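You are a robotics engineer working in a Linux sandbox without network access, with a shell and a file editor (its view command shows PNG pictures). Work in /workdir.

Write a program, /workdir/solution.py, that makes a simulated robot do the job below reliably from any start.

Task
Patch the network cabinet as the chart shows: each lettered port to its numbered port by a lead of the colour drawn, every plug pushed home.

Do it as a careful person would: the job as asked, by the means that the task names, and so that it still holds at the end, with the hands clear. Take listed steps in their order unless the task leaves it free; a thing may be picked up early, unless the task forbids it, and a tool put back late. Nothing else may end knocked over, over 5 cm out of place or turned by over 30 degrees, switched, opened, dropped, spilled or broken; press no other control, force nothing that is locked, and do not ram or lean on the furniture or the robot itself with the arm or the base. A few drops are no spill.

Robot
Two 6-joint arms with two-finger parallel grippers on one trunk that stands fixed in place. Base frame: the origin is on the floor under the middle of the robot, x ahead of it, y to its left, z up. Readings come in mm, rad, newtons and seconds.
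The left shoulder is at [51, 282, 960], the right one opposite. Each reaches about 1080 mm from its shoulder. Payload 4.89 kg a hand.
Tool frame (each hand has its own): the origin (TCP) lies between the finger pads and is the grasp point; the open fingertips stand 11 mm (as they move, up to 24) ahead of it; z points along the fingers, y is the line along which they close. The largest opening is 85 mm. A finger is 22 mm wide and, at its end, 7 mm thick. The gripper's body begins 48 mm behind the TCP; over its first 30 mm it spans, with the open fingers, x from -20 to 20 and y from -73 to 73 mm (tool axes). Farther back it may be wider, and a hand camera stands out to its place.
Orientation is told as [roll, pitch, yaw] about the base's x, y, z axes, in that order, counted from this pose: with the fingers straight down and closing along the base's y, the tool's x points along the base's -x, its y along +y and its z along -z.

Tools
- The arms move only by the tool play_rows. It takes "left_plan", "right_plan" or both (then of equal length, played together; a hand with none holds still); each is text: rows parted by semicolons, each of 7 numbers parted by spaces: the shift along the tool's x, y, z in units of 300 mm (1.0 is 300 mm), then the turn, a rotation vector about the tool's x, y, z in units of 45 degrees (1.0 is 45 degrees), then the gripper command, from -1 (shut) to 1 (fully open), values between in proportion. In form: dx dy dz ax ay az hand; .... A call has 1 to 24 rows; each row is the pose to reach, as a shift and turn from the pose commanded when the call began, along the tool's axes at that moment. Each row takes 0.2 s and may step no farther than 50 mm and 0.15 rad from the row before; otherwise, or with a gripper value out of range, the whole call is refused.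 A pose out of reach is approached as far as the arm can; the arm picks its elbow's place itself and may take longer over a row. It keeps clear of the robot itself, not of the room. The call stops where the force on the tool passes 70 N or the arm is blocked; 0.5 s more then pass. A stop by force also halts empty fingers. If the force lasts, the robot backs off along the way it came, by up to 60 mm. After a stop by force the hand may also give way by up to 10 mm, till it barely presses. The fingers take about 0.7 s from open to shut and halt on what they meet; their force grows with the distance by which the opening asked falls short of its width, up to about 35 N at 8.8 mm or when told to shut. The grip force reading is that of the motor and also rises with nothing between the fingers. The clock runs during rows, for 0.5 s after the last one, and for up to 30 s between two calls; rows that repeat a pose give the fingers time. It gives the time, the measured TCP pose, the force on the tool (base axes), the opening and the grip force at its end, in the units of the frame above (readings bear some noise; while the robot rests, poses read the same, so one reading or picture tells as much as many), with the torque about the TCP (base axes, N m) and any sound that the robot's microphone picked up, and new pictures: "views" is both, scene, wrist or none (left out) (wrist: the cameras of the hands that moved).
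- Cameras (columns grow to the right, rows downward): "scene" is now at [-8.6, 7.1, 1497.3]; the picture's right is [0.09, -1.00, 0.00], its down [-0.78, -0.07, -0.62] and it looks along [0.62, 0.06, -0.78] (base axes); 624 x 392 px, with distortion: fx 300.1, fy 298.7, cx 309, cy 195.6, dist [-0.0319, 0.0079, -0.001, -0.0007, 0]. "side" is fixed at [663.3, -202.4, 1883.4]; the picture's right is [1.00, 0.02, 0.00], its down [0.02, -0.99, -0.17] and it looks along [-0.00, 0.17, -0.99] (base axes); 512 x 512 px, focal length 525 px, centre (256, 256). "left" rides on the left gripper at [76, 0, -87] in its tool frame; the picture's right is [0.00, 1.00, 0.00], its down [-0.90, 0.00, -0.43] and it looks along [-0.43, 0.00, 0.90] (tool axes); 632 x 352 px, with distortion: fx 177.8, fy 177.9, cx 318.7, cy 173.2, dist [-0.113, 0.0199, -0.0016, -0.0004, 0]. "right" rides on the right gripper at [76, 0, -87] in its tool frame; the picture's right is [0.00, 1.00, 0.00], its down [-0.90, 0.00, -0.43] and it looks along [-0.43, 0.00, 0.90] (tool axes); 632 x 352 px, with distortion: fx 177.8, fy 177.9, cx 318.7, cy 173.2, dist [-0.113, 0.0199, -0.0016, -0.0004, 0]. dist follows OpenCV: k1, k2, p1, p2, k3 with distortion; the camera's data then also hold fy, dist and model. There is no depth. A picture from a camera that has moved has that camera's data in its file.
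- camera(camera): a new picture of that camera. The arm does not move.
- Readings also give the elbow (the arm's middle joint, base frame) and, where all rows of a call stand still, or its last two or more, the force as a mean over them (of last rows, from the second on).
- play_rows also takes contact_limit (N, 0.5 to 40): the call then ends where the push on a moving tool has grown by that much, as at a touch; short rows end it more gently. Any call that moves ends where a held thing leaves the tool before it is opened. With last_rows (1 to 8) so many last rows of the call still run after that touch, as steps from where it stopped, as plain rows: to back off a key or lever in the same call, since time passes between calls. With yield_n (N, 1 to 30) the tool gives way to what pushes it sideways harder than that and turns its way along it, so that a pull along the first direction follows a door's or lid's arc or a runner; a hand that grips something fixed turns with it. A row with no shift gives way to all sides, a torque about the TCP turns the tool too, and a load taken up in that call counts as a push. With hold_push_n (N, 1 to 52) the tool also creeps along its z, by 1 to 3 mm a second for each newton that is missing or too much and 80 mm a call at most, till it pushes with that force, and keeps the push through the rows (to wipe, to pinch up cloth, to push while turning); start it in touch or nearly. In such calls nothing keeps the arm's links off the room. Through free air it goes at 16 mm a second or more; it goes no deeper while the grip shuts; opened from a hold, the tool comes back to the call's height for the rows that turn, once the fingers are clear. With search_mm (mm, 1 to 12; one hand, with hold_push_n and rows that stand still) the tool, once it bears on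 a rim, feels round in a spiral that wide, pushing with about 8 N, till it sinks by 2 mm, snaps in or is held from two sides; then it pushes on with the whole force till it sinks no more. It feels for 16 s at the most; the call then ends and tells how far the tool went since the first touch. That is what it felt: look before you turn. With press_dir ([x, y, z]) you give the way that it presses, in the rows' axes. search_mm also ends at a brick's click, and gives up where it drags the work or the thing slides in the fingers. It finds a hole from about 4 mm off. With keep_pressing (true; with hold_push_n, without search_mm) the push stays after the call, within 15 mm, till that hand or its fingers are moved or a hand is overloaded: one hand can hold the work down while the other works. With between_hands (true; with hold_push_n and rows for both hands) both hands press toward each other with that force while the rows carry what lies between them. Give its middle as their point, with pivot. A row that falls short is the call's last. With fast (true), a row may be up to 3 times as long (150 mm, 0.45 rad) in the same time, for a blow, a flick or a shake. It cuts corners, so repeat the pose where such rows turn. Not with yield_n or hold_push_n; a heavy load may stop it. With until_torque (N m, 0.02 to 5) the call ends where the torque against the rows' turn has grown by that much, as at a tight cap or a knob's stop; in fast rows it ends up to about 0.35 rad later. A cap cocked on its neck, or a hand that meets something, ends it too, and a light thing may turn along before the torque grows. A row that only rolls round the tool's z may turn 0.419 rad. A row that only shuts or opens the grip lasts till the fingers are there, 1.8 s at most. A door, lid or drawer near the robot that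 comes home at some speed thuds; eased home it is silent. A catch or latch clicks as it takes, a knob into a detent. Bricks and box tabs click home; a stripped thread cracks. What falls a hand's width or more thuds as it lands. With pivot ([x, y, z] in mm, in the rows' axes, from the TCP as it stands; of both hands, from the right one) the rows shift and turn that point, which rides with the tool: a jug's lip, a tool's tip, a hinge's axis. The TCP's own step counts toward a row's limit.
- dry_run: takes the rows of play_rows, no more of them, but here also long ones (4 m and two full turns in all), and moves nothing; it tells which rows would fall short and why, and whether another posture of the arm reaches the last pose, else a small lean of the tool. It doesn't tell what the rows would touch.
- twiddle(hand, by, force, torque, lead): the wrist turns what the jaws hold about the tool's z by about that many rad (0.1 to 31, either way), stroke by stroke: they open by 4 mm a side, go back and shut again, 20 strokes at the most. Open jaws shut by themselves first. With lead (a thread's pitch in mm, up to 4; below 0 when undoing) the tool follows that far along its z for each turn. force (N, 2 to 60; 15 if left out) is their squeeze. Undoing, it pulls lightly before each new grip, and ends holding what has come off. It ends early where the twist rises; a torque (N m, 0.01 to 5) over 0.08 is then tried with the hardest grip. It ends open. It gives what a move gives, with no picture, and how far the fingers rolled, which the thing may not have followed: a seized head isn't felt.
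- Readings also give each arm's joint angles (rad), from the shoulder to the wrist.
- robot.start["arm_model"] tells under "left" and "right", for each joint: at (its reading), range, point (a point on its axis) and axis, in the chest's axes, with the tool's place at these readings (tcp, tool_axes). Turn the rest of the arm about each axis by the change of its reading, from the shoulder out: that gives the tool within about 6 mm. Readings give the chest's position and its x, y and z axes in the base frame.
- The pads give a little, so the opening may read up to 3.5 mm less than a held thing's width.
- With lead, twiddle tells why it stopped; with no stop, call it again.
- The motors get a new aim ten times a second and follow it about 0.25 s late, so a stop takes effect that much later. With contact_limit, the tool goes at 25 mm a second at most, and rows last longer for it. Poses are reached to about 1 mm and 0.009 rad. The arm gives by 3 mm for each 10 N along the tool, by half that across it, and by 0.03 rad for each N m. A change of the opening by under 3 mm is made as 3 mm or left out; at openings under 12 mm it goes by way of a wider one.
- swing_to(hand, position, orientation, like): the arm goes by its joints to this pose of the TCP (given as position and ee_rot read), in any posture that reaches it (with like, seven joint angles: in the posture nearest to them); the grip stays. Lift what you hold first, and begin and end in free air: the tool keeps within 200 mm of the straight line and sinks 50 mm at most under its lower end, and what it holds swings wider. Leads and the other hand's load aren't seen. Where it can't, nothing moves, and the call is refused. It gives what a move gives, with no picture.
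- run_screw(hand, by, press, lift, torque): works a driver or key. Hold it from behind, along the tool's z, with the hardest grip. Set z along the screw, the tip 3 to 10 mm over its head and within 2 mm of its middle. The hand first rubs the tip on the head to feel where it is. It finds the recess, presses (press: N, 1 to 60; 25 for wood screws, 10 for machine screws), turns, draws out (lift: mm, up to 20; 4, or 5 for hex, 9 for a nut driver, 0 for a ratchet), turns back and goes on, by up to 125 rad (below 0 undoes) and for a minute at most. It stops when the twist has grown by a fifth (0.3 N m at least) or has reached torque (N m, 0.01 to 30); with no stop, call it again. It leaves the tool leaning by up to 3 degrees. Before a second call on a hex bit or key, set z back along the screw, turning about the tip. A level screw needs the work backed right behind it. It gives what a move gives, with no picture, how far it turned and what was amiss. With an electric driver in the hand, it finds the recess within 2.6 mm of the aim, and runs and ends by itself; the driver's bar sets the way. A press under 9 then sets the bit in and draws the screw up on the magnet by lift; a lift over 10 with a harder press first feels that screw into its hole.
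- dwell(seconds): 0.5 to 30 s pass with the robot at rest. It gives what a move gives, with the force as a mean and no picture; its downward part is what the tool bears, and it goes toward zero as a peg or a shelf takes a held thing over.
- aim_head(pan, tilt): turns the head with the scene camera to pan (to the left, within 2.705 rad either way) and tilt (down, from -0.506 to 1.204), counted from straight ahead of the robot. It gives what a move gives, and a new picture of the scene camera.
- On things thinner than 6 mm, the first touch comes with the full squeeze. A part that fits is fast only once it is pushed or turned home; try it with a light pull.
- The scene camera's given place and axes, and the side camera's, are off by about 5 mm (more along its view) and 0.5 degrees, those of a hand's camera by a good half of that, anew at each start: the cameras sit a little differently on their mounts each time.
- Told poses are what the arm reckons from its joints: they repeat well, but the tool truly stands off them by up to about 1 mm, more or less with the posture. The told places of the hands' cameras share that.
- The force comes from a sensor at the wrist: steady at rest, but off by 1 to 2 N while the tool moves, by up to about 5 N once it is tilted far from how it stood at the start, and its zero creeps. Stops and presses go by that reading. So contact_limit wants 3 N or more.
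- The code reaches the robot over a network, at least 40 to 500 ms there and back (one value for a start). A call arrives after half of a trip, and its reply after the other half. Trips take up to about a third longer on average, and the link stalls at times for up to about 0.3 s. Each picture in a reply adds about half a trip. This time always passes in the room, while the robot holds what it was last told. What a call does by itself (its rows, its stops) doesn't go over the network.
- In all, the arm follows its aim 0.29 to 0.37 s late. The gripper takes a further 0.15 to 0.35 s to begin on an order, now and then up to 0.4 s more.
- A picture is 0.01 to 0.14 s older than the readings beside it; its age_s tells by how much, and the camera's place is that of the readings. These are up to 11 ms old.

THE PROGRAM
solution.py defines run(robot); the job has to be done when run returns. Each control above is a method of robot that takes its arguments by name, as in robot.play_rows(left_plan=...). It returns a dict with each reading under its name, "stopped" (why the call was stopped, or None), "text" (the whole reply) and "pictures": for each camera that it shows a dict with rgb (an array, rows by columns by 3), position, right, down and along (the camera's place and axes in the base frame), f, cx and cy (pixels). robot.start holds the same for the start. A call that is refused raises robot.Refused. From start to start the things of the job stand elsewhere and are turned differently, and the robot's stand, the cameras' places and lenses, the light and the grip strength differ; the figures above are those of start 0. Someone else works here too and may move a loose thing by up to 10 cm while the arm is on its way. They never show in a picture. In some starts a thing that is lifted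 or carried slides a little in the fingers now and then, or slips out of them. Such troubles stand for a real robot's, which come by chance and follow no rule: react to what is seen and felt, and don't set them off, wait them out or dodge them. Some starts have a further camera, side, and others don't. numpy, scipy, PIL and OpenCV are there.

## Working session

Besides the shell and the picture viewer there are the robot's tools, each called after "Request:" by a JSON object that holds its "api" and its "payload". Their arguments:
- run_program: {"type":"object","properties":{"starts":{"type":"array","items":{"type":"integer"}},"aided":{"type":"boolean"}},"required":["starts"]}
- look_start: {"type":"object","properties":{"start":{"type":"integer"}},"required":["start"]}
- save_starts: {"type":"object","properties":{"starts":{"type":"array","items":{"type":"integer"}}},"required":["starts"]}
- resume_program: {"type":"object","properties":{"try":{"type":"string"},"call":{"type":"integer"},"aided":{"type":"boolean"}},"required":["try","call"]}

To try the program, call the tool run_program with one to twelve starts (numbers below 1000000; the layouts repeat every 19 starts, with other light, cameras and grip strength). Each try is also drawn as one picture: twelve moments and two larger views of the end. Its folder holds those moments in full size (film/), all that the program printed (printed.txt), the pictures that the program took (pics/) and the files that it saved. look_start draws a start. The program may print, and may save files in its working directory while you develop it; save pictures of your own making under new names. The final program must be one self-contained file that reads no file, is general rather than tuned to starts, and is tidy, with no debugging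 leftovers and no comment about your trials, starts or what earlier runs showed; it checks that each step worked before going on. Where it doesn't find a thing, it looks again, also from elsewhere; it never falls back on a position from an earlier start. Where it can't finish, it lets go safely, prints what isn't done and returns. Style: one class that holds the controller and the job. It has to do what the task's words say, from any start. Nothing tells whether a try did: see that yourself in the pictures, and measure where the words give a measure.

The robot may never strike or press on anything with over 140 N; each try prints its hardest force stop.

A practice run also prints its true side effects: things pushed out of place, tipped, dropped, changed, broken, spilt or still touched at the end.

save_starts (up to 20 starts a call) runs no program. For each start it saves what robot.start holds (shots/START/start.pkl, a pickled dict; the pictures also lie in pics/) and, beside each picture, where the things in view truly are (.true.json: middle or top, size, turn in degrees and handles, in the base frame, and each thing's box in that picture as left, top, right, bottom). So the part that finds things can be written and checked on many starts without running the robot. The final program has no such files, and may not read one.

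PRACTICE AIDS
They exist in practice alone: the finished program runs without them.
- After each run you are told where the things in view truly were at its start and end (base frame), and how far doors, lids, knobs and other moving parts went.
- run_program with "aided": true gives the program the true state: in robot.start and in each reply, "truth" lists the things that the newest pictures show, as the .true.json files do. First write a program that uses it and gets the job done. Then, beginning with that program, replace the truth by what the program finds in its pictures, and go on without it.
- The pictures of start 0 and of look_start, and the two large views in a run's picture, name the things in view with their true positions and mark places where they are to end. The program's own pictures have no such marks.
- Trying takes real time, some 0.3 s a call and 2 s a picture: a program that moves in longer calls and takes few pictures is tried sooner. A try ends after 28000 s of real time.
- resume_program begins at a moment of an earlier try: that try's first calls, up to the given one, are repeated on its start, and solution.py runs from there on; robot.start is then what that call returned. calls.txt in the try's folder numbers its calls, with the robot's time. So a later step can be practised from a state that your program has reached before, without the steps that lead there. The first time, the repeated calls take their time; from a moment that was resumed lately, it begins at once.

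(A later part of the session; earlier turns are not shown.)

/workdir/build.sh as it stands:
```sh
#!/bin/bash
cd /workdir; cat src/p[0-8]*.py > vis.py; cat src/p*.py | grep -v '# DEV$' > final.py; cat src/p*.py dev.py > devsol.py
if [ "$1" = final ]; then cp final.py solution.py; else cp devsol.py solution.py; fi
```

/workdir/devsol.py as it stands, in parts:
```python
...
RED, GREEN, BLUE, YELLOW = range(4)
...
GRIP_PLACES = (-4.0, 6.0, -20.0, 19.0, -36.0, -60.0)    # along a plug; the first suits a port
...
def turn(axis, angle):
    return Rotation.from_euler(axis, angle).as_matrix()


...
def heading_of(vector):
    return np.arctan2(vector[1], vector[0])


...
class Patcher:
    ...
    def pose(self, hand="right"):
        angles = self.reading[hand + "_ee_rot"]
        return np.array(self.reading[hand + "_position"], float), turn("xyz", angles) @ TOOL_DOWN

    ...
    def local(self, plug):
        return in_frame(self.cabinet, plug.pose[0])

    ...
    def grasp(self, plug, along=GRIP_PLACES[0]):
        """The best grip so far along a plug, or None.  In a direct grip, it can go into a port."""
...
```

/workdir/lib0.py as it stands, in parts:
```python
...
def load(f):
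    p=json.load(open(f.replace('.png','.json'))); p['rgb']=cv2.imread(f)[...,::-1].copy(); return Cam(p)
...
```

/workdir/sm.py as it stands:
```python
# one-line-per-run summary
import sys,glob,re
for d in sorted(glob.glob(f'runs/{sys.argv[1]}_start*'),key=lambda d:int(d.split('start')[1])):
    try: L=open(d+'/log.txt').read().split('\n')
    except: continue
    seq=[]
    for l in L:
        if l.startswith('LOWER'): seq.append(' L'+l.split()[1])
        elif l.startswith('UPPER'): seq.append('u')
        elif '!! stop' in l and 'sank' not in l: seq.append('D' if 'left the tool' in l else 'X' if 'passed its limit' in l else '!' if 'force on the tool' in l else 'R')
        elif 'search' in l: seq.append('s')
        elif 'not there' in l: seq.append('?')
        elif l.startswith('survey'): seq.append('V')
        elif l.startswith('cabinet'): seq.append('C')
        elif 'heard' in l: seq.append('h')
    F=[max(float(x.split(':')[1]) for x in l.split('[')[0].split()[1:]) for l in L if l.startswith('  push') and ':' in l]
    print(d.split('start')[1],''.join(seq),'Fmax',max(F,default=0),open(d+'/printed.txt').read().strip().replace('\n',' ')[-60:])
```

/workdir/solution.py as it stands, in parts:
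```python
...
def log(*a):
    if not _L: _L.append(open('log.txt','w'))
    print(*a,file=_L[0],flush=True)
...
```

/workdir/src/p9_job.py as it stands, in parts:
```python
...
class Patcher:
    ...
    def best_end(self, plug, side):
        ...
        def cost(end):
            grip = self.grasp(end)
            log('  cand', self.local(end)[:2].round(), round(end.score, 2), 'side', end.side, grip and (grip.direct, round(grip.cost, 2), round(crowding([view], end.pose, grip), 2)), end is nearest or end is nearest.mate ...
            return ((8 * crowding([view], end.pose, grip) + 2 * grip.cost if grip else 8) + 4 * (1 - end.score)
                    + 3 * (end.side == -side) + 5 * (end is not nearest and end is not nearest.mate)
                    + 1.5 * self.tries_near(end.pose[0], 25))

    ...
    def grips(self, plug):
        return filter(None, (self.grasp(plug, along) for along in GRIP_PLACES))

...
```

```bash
        if self.height(close.pose) < 8.5 and abs(close.pose[1][2, 0]) < 0.09:
            close.pose = (np.r_[close.pose[0][:2], self.cabinet[0][2] + 6],
                          turn("z", heading_of(close.pose[1][:, 0])))
        return close, views

    def take(self, plug):
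        """Grip a plug where the fingers have room.  True if it is held so that it can go into a port."""
        def cost(grip):
            return (10 * crowding(views, close.pose, grip) + grip.cost + 0.2 * GRIP_PLACES.index(grip.along)
                    + (not grip.direct) + 1.5 * self.tries_near(in_base(close.pose, [grip.along, 0, 0]), 4))

        close, views = self.examine(plug)
        grip = close and min(self.grips(close), key=cost, default=None)
        if not grip:
            self.tried.append(plug.pose[0])
            return False
        self.opening["right"] = grip.opening
        self.move(nudged(grip.pose, [0, 0, -25]), step=20, contact_limit=10)
        self.move(grip.pose, step=5, contact_limit=6)
        self.set_opening(0)
        tool, width = self.pose(), self.reading["right_gripper_width"]
        place, nose = in_frame(tool, close.pose[0]), close.pose[1][:, 0] @ tool[1]
        self.held = place * [1, 0, 1], turn("y", -np.arctan2(nose[2], nose[0]))
        short = in_frame(tool, grip.pose[0])[2]
        log('  grip', width, 'along', grip.along, 'skew', grip.skew, place.round(1), round(nose[2], 2), grip.direct, 'short', round(short, 1), 'crowd', round(crowding(views, close.pose, grip), 2))  # DEV
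        if not self.holding() or short > 6 or width > 19:
            self.tried.append(in_base(close.pose, [grip.along, 0, 0]))
            self.let_go()
        return self.holding() and grip.direct and 13 < width < 15 and short < 3.5

    def holding(self):
        return self.held is not None and self.reading["right_gripper_width"] > 1

    def held_pose(self):
        tool = self.pose()
        return in_base(tool, self.held[0]), tool[1] @ self.held[1]

    def grip_has_kept(self, view, colour):
        """Whether a picture shows the held plug as it was gripped, neither slid nor tipped."""
        expected = self.held_pose()
        found, misfit = fit_plug([view], colour, expected, [3, 1, 0.01, 0.001, 0.2, 0.001])
        ahead, aside, _ = in_frame(expected, found[0])
        tilt = found[1][:, 0] @ expected[1][:, 2]
        log('  inhand', np.array([ahead, aside]), 'tilt', round(tilt, 3), round(misfit, 2))  # DEV
        self.asides.append(aside)
        return abs(ahead) < 3.5 and abs(tilt) < 0.16

    def let_go(self):
        """Open round the held plug and draw the fingers away from it."""
        self.held = None
        self.set_opening(max(24, self.reading["right_gripper_width"] + 6))
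        self.move(nudged(self.aim["right"], [0, 0, -40]), step=15)

    # ------------------------------------------------------------ carrying and laying leads

    def holding_at(self, frame, place):
        """The tool pose that has the held plug's boot at a place of a frame, along its axes."""
        axes = frame[1] @ self.held[1].T
        return in_base(frame, place) - axes @ self.held[0], axes

    def gently(self, *waypoints):
        """Move with the held plug; False if it catches or is lost."""
        return self.move(*waypoints, step=25, contact_limit=8) and self.holding()

    def carry(self, frame, *places):
        return self.holding() and self.gently(*(self.within_reach(self.holding_at(frame, place), 0.2)
                                                for place in places))

    def lift_lead(self):
        """Lift the held lead till it hangs free, stepping away from the cabinet where it catches."""
        for _ in range(4):
            start = self.aim["right"]
            if self.gently(*self.route(self.lifted(start, 150), self.lifted(start, CARRY_HEIGHT))):
                return True
            if not self.holding():
                break
            position, axes = self.aim["right"]
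            outward = (position - in_base(self.cabinet, [80, 0, 0])) * [1, 1, 0]
            self.move((position + 40 * outward / np.linalg.norm(outward), axes), step=15, contact_limit=15)
        return False

    def bring_lead(self, site):
        """Bring the held lead over a site on the bench, and lower it with its other plug beside it."""
        for _ in range(2):
            if self.holding() and self.lift_lead():
                self.move(*self.route(self.aim["right"], self.holding_at(site, LAYING_PATH[0])), step=30)
                if self.carry(site, *LAYING_PATH[1:]):
                    return True
        return False

    def put_down(self):
        """Lower the held plug straight down till it rests on something, and let go."""
        if self.holding():
            self.move(raised(self.aim["right"], min(FINGERTIP + 4 - self.height(self.aim["right"]), 0)),
                      step=10, contact_limit=5)
        self.let_go()

    def lay_lead(self, plug, site):
        """Lay the held lead on a site with its plugs apart, and note where it lies."""
        if self.bring_lead(site):
            self.carry(site, [0, -30 * plug.side, 25])
        self.leave_lead(plug)

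    def leave_lead(self, plug):
        if self.holding():
            place, axes = self.held_pose()
            plug.pose = np.r_[place[:2], self.cabinet[0][2] + 6], turn("z", heading_of(axes[:, 0]))
        self.loose += [plug, SimpleNamespace(**{**vars(plug), "pose": nudged(plug.pose, [0, 60 * plug.side, 0])})]
        self.put_down()

    def pick_up(self, plug):
        """Take a loose lead by a plug.  True if that is held so that it can go into a port."""
        ready = self.take(plug)
        if self.holding():
            self.loose = [other for other in self.loose if other is not plug and other is not plug.mate]
        return ready

    def parking_site(self, plug):
        """The roomiest place where a lead lay before and that no link's landing zone covers, or None."""
        def room(site):
            lead = in_base(site, grid(np.linspace(-160, 25, 8), [-30 * plug.side, 40 * plug.side], [0]))
            ends = in_frame(self.cabinet, lead[-4:])
            if (any(in_zone(end, link, 10) for end in ends for link in self.waiting())
                    or gap_to_cabinet(self.cabinet, lead) < 20
                    or self.holding() and gap_to_cabinet(self.cabinet, hand_points(
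                        self.holding_at(site, [0, -30 * plug.side, 0]))) < 8):
                return 0
            grip = self.grasp(SimpleNamespace(pose=site))
            return (min(np.linalg.norm(lead[:, None] - taken, axis=2).min(), 60) * bool(grip and grip.direct)
                    - np.linalg.norm(site[0] - RIGHT_BASE) / 100)

        taken = np.vstack([in_base(other.pose, grid(np.linspace(-160, 25, 12), [0], [0]))
                           for other in self.loose if other is not plug and other is not plug.mate]
                          + [in_base(self.cabinet, PORTS[port] + grid([-120, -80, -40], [0], [-30]))
                             for port in self.filled] + [RIGHT_BASE])
        site = max(self.sites, key=room)
        return raised(site, -self.height(site)) if room(site) > 15 else None

    def clear_zone(self, link):
        """Move the leads that lie in a link's landing zone away, all but the one that it will use."""
        for _ in range(3):
            self.inspect(link)
            own = self.ranked_plugs(link)[:2]
            blocking = [plug for plug in self.loose if in_zone(self.local(plug), link)
                        and all(plug is not other for other in own) and self.tries_near(plug.pose[0], 25) < 2]
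            log('  zone', [(p.colour, *self.local(p)[:2].round().tolist()) for p in blocking])  # DEV
            plug = blocking and self.best_end(blocking[0], 0)
            site = plug and self.parking_site(plug)
            if not site:
                return
            log('PARK', COLOURS[plug.colour], in_frame(self.cabinet, site[0]).round(), self.reading["t"])  # DEV
            self.pick_up(plug)
            if self.holding():
                self.lay_lead(plug, self.parking_site(plug) or raised(plug.pose, -self.height(plug.pose)))

    # ------------------------------------------------------------ plugging in

    def port_pose(self, port, shift):
        """The tool pose that has the held plug's tip at a port's mouth, plus a shift."""
        return self.holding_at(self.cabinet, PORTS[port] + shift - [NOSE[1, 0], 0, 0])

    def tip_offset(self, port):
        return in_frame(self.cabinet, in_base(self.held_pose(), [NOSE[1, 0], 0, 0])) - PORTS[port]

    def push(self, port, shift, rest):
        """Push the held plug on in small steps, giving way sideways.  True once it snaps home."""
        shift = np.array(shift, float)
        _l = []  # DEV
        for _ in range(30):
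            self.move(self.port_pose(port, shift), step=3, pressing=True)
            if not self.holding():
                return self.snapped()
            force, tip = self.force() - rest, self.tip_offset(port)
            _l.append(f'{tip[0]:.0f}:{-force[0]:.0f}')  # DEV
            on_rim = -force[0] > 10 and tip[0] < 3
            if self.snapped() or on_rim or -force[0] > 32 or tip[0] > HOME_DEPTH + 6:
                break
            shift += [np.interp(-force[0], [3, 12], [3.0, 1.5]), *np.clip(0.15 * force[1:], -0.5, 0.5)]
        log('  push', ' '.join(_l), tip.round(1), force.round(), self.snapped())  # DEV
        return self.snapped()

    def plug_in(self, port):
        """Put the held plug, which is just in front of a port, home in it; else draw it back."""
        aside = -np.clip(np.median(self.asides[-5:]), -2.5, 2.5)
        if self.move(self.port_pose(port, [-6, aside, 0]), step=8, contact_limit=10) and self.holding():
            rest = self.force()
            if self.push(port, [-2, aside, 0], rest):
                return True
            if self.holding() and -4 < self.tip_offset(port)[0] < 4:
                self.move(self.port_pose(port, [-2, aside, 0]))
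                self.play([self.aim["right"]] * 2, hold_push_n=10, search_mm=5, press_dir=self.held[1][:, 0].tolist())
                self.aim["right"] = self.pose()
                log('  search', self.holding() and self.tip_offset(port).round(1), self.reading.get("heard"))  # DEV
                if self.snapped() or (self.holding() and self.tip_offset(port)[0] > 3
                                      and self.push(port, self.tip_offset(port), rest)):
                    return True
        if self.holding():
            self.move(self.port_pose(port, self.tip_offset(port) * [0, 1, 1] - [25, 0, 0]), step=5)
        return False

    def seat(self, port, colour):
        """Plug the held plug in, and let go of it if it went home."""
        if not self.plug_in(port):
            return False
        self.filled[port] = colour
        if self.holding():
            self.move(self.port_pose(port, self.tip_offset(port)))
        self.let_go()
        return True

    # ------------------------------------------------------------ the job

    def beside(self, link, back, distance):
        """A site on the bench that faces the cabinet, so far to the free side of a link's lower port."""
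        edge = max([PORTS[link.lower, 1] * link.side] + [PORTS[port, 1] * link.side - PITCH for port in self.filled])
        return in_base(self.cabinet, [back, (edge + distance) * link.side, 0]), self.cabinet[1]

    def choose_plug(self, link):
        for attempt in range(5):
            if attempt == 3 or not self.ranked_plugs(link):
                self.survey([other.colour for other in self.waiting()])
            ranked = self.ranked_plugs(link)
            plug = ranked and self.best_end(ranked[0], link.side)
            if plug or not ranked:
                return plug
        return None

    def start_lead(self, link, attempt):
        """One go at putting a lead's first plug into the lower port."""
        self.clear_zone(link)
        plug = self.choose_plug(link)
        ready = plug and self.pick_up(plug)
        if not self.holding():
            return
        if not ready or plug.side != link.side:
            log('  stage', plug.side)  # DEV
            self.lay_lead(plug, self.beside(link, -75, 100 if plug.side == link.side else 125))
            return
        site = self.beside(link, -55, (75, 75, 55, 95)[attempt % 4])
        link.landed = in_base(site, [0, 35 * link.side, 0])
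        if (self.bring_lead(site) and self.carry(site, [5, 0, PORTS[link.lower, 2]])
                and self.carry(self.cabinet, PORTS[link.lower] - [47, 0, 0])):
            view = self.look()
            kept, clear = self.grip_has_kept(view, link.colour), self.mate_is_clear(view, link)
            if (kept or attempt > 2) and (clear or attempt > 4) and self.seat(link.lower, link.colour):
                return
            if clear:
                self.carry(site, [0, -25 * link.side, 25])
            elif self.carry(site, [5, 0, PORTS[link.lower, 2]]):
                self.lay_lead(plug, self.beside(link, -60, 100))
                return
        self.leave_lead(plug)

    def finish_lead(self, link, attempt):
        """One go at putting the free plug of a half patched lead into its port."""
        done, port = (link.lower, link.upper) if link.lower in self.filled else (link.upper, link.lower)
        plug = self.find_mate(link, done)
        ready = plug and self.take(plug)
        if not self.holding():
            return
        if (self.gently(self.within_reach(self.lifted(self.aim["right"], 150))) and ready
                and self.carry(self.cabinet, [*PORTS[port, :2] - [70, 0], 145], PORTS[port] - [47, 0, 0])
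                and (self.grip_has_kept(self.look(), link.colour) or attempt > 2) and self.seat(port, link.colour)):
            return
        site = self.beside(link, -70, (110, 85, 135)[attempt % 3])
        link.landed = site[0]
        if self.holding():
            self.gently(self.within_reach(self.lifted(self.aim["right"], 160)))
            self.carry(site, [0, 0, 140], [0, 0, 30])
        self.put_down()

    def is_done(self, link):
        return link.lower in self.filled and link.upper in self.filled

    def patch(self, link):
        for attempt in range(8):
            if any(link is other for other in self.waiting()):
                log('LOWER', link.lower, COLOURS[link.colour], link.side, self.reading["t"])  # DEV
                self.start_lead(link, attempt)
        for attempt in range(8):
            if (link.lower in self.filled) != (link.upper in self.filled):
                log('UPPER', link.upper, self.reading["t"])  # DEV
                self.finish_lead(link, attempt)

    def check_plugs(self):
        """Strike out the ports that the pictures show to be open after all."""
        views = self.face_views(self.cabinet, list(self.filled))
        gaping = [spot_ports(view, self.cabinet, list(self.filled), 3) for view in views]
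        log('check', [sum(self.shows_plug(v, p) for v in views) for p in sorted(self.filled)], [list(g) for g in gaping])  # DEV
        for port in list(self.filled):
            if (sum(port in spots for spots in gaping) > 1
                    and sum(self.shows_plug(view, port) for view in views) < len(views) - 1):
                del self.filled[port]

    def work(self):
        chart = self.learn_chart()
        if not chart:
            print("Not done: the chart could not be read.")
            return
        pictures = self.robot.start["pictures"]
        if not self.locate_cabinet([make_view(pictures[name]) for name in ("scene", "right", "left")]):
            print("Not done: the cabinet could not be found.")
            return
        self.robot.aim_head(pan=0.0, tilt=0.85)  # DEV
        self.survey([colour for _, _, colour in chart])
        self.sites = [plug.pose for plug in self.loose]
        self.links = plan_links(chart, [(plug.colour, self.local(plug)) for plug in self.loose])
        log('plan', [(l.lower, l.side) for l in self.links])  # DEV
        for _ in range(2):
            for link in self.links:
                self.patch(link)
                if not self.is_done(link): break  # DEV
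            if self.filled:
                self.check_plugs()
            break  # DEV
            if all(map(self.is_done, self.links)):
                break
        self.withdraw()
        for link in self.links:
            if not self.is_done(link):
                print(f"Not done: {LETTERS[link.upper - 8]} to {link.lower + 1} ({COLOURS[link.colour]}).")
        print(len(self.filled), self.reading["t"])  # DEV


def run(robot):
    Patcher(robot).work()
EOF
cat > src/p7_plan.py <<'EOF'


# ---------------------------------------------------------------- the order of work

def in_zone(place, link, margin=0.0):
    """Whether a place of the cabinet's frame lies where a link's loop and its free plug come to lie."""
    beside = (place[1] - PORTS[link.lower, 1]) * link.side
    return -135 - margin < place[0] < 15 + margin and -60 - margin < beside < 150 + margin


def leeway(place, links):
    """About how many of the links can be made before a plug at a place is in the way."""
    first = next((count for count, link in enumerate(links) if in_zone(place, link, 15)), len(links))
    return 4 * np.sqrt(first) + np.linalg.norm(place - PORTS[links[0].lower] + [70, 0, 0]) / 400


def plan_links(chart, plugs):
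    """Order the links so that the filled ports form one growing block, with few leads in its way.

    The plugs are (colour, place).  A link's side is that of its lower port on which no loops stand.
    """
    def ordered(sides):
        numbers = [sides[1:].count(1)]
        for side in sides[1:]:
            numbers.append(min(numbers) - 1 if side > 0 else max(numbers) + 1)
        return [SimpleNamespace(lower=number, upper=8 + letter, colour=colour, side=side)
                for wanted, side in zip(numbers, sides) for letter, number, colour in chart if number == wanted]

    def clutter(links):
        left, total = list(range(len(plugs))), 0.0
        for count, link in enumerate(links):
            used = sorted((i for i in left if plugs[i][0] == link.colour),
                          key=lambda i: leeway(plugs[i][1], links[count:]))[:2]
            blocking = [i for i in left if i not in used and in_zone(plugs[i][1], link)]
            left = [i for i in left if i not in used + blocking]
            total += (len(blocking) * (1 + 8 / (1 + count ** 2)) + 0.2 * (link.side > 0)
                      + 0.3 * sum(in_zone(plugs[i][1], link, 25) for i in left))
        return total

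    return min(map(ordered, product((-1, 1), repeat=len(chart))), key=clutter)
EOF
python3 - <<'EOF'
p='/workdir/src/p5_plugs.py'; s=open(p).read()
s=s.replace('''def outside(view''','''def confirmed(plugs):
    """Those of the plugs that lie at the same place in two pictures."""
    return distinct([plug for plug in plugs
                     if any(other.view is not plug.view and same_plug(plug, other) for other in plugs)])


def outside(view''',1)
open(p,'w').write(s)
EOF
./build.sh; cat > t10.py <<'EOF'
from devsol import *; from dl import *
import devsol,time
devsol.log=lambda *a:None
R=pickle.load(open('fit.pkl','rb')); ALL=pickle.load(open('plugs.pkl','rb'))
chart=[(0,2,2),(1,0,3),(2,1,2),(3,4,1),(4,3,0),(5,7,3),(6,5,1),(7,6,0)]
for s in S:
    st=pickle.load(open(f'shots/{s%19}/start.pkl','rb')); j=Patcher(SimpleNamespace(start=st)); j.cabinet,j.mount=R[s]
    j.loose=[p for p in ALL[s] if j.local(p)[0]<320 and p.score>.5]; t=time.time()
    j.sites=[p.pose for p in j.loose]
    j.links=plan_links(chart,[(p.colour,j.local(p)) for p in j.loose]); out=f'{s} {len(j.loose)} {time.time()-t:.1f}s '
    for l in j.links:
        own=j.ranked_plugs(l)[:2]
        bl=[p for p in j.loose if in_zone(j.local(p),l) and all(p is not o for o in own)]
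        out+=f" {l.lower}{'+' if l.side>0 else '-'}"
        if own:
            gs=[j.grasp(p) for p in own]
            if not all(g and g.direct for g in gs): out+='<'+','.join('None' if not g else f'{g.cost:.1f}' for g in gs)+'>'
        while bl:
            p=bl[0]; o=[q for q in j.loose if q.colour==p.colour and q is not p]; p.mate=min(o,key=lambda q:np.linalg.norm(q.pose[0]-p.pose[0])); p.side=np.sign(in_frame(p.pose,p.mate.pose[0])[1])
            site=j.parking_site(p); out+=f"[{COLOURS[p.colour][0]}{j.local(p)[:2].round().astype(int).tolist()}->{site and in_frame(j.cabinet,site[0])[:2].round().astype(int).tolist()}]"
            bl=[q for q in bl if q is not p and q is not p.mate]
            if site: p.pose=nudged(site,[0,-30*p.side,6]); p.mate.pose=nudged(site,[0,35*p.side,6])
        j.loose=[p for p in j.loose if all(p is not o for o in own)]; j.filled[l.lower]=j.filled[l.upper]=l.colour
    print(out,f'{time.time()-t:.0f}s')
EOF
python3 t10.py
```

```text
20 16 0.1s  2+ 1+ 3-[y[-100, -80]->None] 0+<0.9,0.9> 4- 5- 6-<1.7,None>[y[-23, -204]->[-150, 197]] 7- 7s
21 16 0.1s  1- 2- 3- 4- 5- 0+ 6-<2.1,None> 7- 6s
22 16 0.1s  1- 0+<0.0,0.8> 2- 3-<1.7,0.0> 4-<0.8,0.1> 5- 6-<0.0,None>[y[-20, -215]->[-49, 294]] 7- 5s
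24 16 0.1s  1- 2- 3- 4- 5- 0+ 6-<1.3,2.0> 7- 3s
26 16 0.1s  0- 1- 2- 3- 4- 5- 6-<0.3,1.4> 7- 1s
28 16 0.1s  1- 2- 3- 0+<0.1,0.9> 4-<0.8,0.8> 5- 6-<2.6,None> 7-<0.1,1.5> 7s
29 16 0.1s  0- 1- 2- 3- 4- 5- 6-<0.3,1.4>[y[-26, -220]->[-39, 322]] 7- 1s
30 15 0.1s  1- 2- 3- 4- 0+ 5- 6- 7-<0.1,0.8> 0s
31 16 0.1s  2- 1+<1.4,0.0> 0+ 3- 4- 5- 6-<1.2,1.4> 7- 1s
32 15 0.1s  2+ 1+ 0+<0.0,0.9> 3- 4- 5- 6-<0.8> 7-<0.8,0.8> 1s
33 16 0.1s  1- 2- 0+ 3- 4- 5- 6-<1.2,1.9> 7- 3s
34 19 0.1s  4- 5- 6- 7-<0.1,0.8> 3+[b[-132, 70]->[100, 271]] 2+ 1+ 0+<0.0,0.8> 5s
```

```bash
cd /workdir && ls -la src && cat > t14.py <<'EOF'
from devsol import *; from dl import *
import devsol,time
devsol.log=lambda *a:None
R=pickle.load(open('fit.pkl','rb')); ALL=pickle.load(open('plugs.pkl','rb'))
for s in S:
    st=pickle.load(open(f'shots/{s%19}/start.pkl','rb')); j=Patcher(SimpleNamespace(start=st)); j.cabinet,j.mount=R[s]
    for p in ALL[s]:
        if p.colour==RED and j.local(p)[1]<0 and p.score>.5 and j.local(p)[0]<320:
            out=f'{s} {j.local(p)[:2].round()}'; t=time.time()
            for a in GRIP_PLACES:
                g=j.grasp(p,a)
                if g:
                    h=heading_of(p.pose[1][:,0])+g.skew; z=g.pose[1][:,2]@turn('z',h)
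                    out+=f' | {a:.0f}: s{g.skew:.2f} l{np.arctan2(z[0],-z[2]):.2f} r{np.arcsin(z[1]):.1f}'
                else: out+=f' | {a:.0f}: -'
            print(out,f'{time.time()-t:.0f}s')
EOF
python3 t14.py
```

```text
total 92
drwxr-xr-x 2 agent agent  4096 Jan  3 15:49 .
drwxr-xr-x 9 agent agent  4096 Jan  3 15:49 ..
-rw-r--r-- 1 agent agent  2801 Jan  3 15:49 p0_head.py
-rw-r--r-- 1 agent agent  4463 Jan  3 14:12 p1_geom.py
-rw-r--r-- 1 agent agent  3661 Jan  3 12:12 p2_chart.py
-rw-r--r-- 1 agent agent  2490 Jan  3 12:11 p3_cab.py
-rw-r--r-- 1 agent agent  3716 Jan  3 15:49 p4_ports.py
-rw-r--r-- 1 agent agent  8683 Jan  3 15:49 p5_plugs.py
-rw-r--r-- 1 agent agent  4328 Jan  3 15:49 p6_arm.py
-rw-r--r-- 1 agent agent  2016 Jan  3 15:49 p7_plan.py
-rw-r--r-- 1 agent agent 36396 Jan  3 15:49 p9_job.py
20 [  76. -215.] | -4: s0.00 l-0.16 r-0.3 | 6: - | -20: s0.00 l-0.24 r-0.3 | 19: - | -36: s0.00 l-0.38 r-0.2 | -60: s0.00 l-0.47 r-0.3 4s
20 [ 119. -223.] | -4: - | 6: - | -20: - | 19: - | -36: - | -60: - 5s
21 [ 194. -221.] | -4: - | 6: - | -20: s0.00 l-0.39 r-0.3 | 19: - | -36: s0.00 l-0.47 r-0.3 | -60: s0.50 l-0.77 r-0.2 5s
21 [ 235. -204.] | -4: s-0.25 l-0.76 r0.1 | 6: s-0.50 l-0.75 r0.0 | -20: - | 19: s-0.50 l-0.75 r0.1 | -36: - | -60: - 6s
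22 [  29. -216.] | -4: s-0.25 l-0.23 r-0.2 | 6: s0.00 l-0.16 r-0.3 | -20: s0.00 l-0.31 r-0.2 | 19: s-0.25 l-0.08 r-0.3 | -36: s0.50 l-0.45 r0.0 | -60: s0.50 l-0.60 r0.0 3s
22 [  73. -218.] | -4: - | 6: - | -20: - | 19: - | -36: - | -60: - 5s
24 [ 243. -190.] | -4: s-0.50 l0.45 r0.0 | 6: s-0.50 l0.45 r0.0 | -20: s-0.50 l0.45 r0.0 | 19: s-0.25 l0.53 r-0.1 | -36: s-0.50 l0.45 r0.0 | -60: s-0.50 l0.52 r0.0 1s
24 [ 283. -211.] | -4: s-0.50 l0.53 r-0.2 | 6: s-0.50 l0.53 r-0.2 | -20: s-0.50 l0.53 r-0.2 | 19: s-0.50 l0.53 r-0.2 | -36: s-0.50 l0.53 r-0.2 | -60: s-0.50 l0.53 r-0.2 5s
26 [  81. -228.] | -4: s0.00 l0.15 r-0.1 | 6: s0.00 l0.15 r-0.1 | -20: s0.00 l0.15 r-0.1 | 19: s0.00 l0.15 r-0.1 | -36: s0.00 l0.15 r-0.1 | -60: s0.00 l0.15 r-0.1 0s
26 [ 117. -255.] | -4: s-0.50 l0.60 r0.0 | 6: s-0.50 l0.60 r0.0 | -20: s-0.50 l0.67 r0.0 | 19: s-0.50 l0.60 r0.0 | -36: s-0.50 l0.67 r0.0 | -60: s0.00 l0.16 r-0.3 2s
28 [  77. -238.] | -4: s0.50 l-0.70 r-0.2 | 6: s0.50 l-0.62 r-0.2 | -20: s0.25 l-0.62 r-0.2 | 19: s0.50 l-0.62 r-0.2 | -36: s0.50 l-0.75 r-0.1 | -60: - 5s
28 [ 119. -228.] | -4: - | 6: - | -20: - | 19: - | -36: - | -60: - 5s
29 [  56. -261.] | -4: s0.00 l0.15 r-0.1 | 6: s0.00 l0.15 r-0.1 | -20: s0.00 l0.15 r-0.1 | 19: s0.00 l0.15 r-0.1 | -36: s0.00 l0.15 r-0.1 | -60: s0.00 l0.15 r-0.1 0s
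29 [  85. -294.] | -4: s-0.50 l0.52 r0.0 | 6: s-0.50 l0.52 r0.0 | -20: s-0.50 l0.60 r0.0 | 19: s-0.50 l0.52 r0.0 | -36: s-0.50 l0.60 r0.0 | -60: s-0.25 l0.15 r-0.2 2s
30 [260. -76.] | -4: s0.00 l-0.00 r0.0 | 6: s0.00 l-0.00 r0.0 | -20: s0.00 l-0.00 r-0.1 | 19: s0.00 l0.07 r0.0 | -36: s0.00 l-0.00 r-0.1 | -60: s0.00 l-0.15 r0.0 0s
31 [  72. -255.] | -4: s-0.25 l0.15 r-0.1 | 6: s-0.25 l0.15 r-0.1 | -20: s-0.25 l0.15 r-0.1 | 19: s-0.25 l0.15 r-0.1 | -36: s-0.25 l0.15 r-0.1 | -60: s0.00 l0.15 r-0.2 1s
31 [ 100. -259.] | -4: s0.00 l-0.15 r-0.2 | 6: s0.00 l-0.08 r-0.2 | -20: s0.00 l-0.23 r-0.2 | 19: s0.00 l-0.00 r-0.2 | -36: s0.00 l0.16 r-0.3 | -60: s0.50 l-0.45 r0.0 2s
32 [259. -90.] | -4: s0.00 l-0.08 r0.0 | 6: s0.00 l-0.00 r-0.1 | -20: s0.00 l-0.15 r0.0 | 19: s0.00 l-0.00 r0.0 | -36: s0.00 l-0.23 r0.0 | -60: s0.00 l-0.30 r0.0 0s
33 [ 162. -250.] | -4: s0.00 l0.15 r-0.2 | 6: s0.00 l0.15 r-0.2 | -20: s0.00 l0.15 r-0.2 | 19: s0.00 l0.15 r-0.2 | -36: s0.00 l0.15 r-0.2 | -60: s0.00 l0.08 r-0.2 1s
33 [ 202. -268.] | -4: s-0.25 l0.39 r-0.3 | 6: s-0.25 l0.31 r-0.3 | -20: s-0.50 l0.53 r-0.2 | 19: s-0.50 l0.75 r-0.1 | -36: s-0.50 l0.53 r-0.2 | -60: s0.50 l-0.68 r-0.1 4s
34 [ 156. -227.] | -4: s0.00 l-0.08 r-0.3 | 6: s0.00 l-0.00 r-0.3 | -20: s0.25 l-0.30 r-0.1 | 19: s0.50 l-0.08 r-0.3 | -36: s0.50 l-0.38 r0.0 | -60: s0.50 l-0.45 r0.0 2s
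34 [ 197. -237.] | -4: s0.50 l-0.31 r-0.3 | 6: s0.50 l-0.31 r-0.3 | -20: s0.50 l-0.39 r-0.3 | 19: - | -36: s0.50 l-0.47 r-0.3 | -60: s0.25 l-0.55 r-0.3 6s
```

```bash
cd /workdir && python3 - <<'EOF'
p='/workdir/src/p9_job.py'; s=open(p).read()
s=s.replace("or width > 19:","or width > grip.opening - 2:")
s=s.replace("""            grip = self.grasp(end)
            log('  cand'""","""            grip = next(self.grips(end), None)
            log('  cand'""")
open(p,'w').write(s)
p='/workdir/sm.py'; s=open(p).read()
s=s.replace("        elif l.startswith('UPPER')","        elif l.startswith('PARK'): seq.append('P')\n        elif l.startswith('  stage'): seq.append('g')\n        elif l.startswith('UPPER')")
open(p,'w').write(s)
EOF
./build.sh && python3 -m pyflakes solution.py 2>/dev/null | head; python3 -c "import solution"
```

```text
(no output)
```

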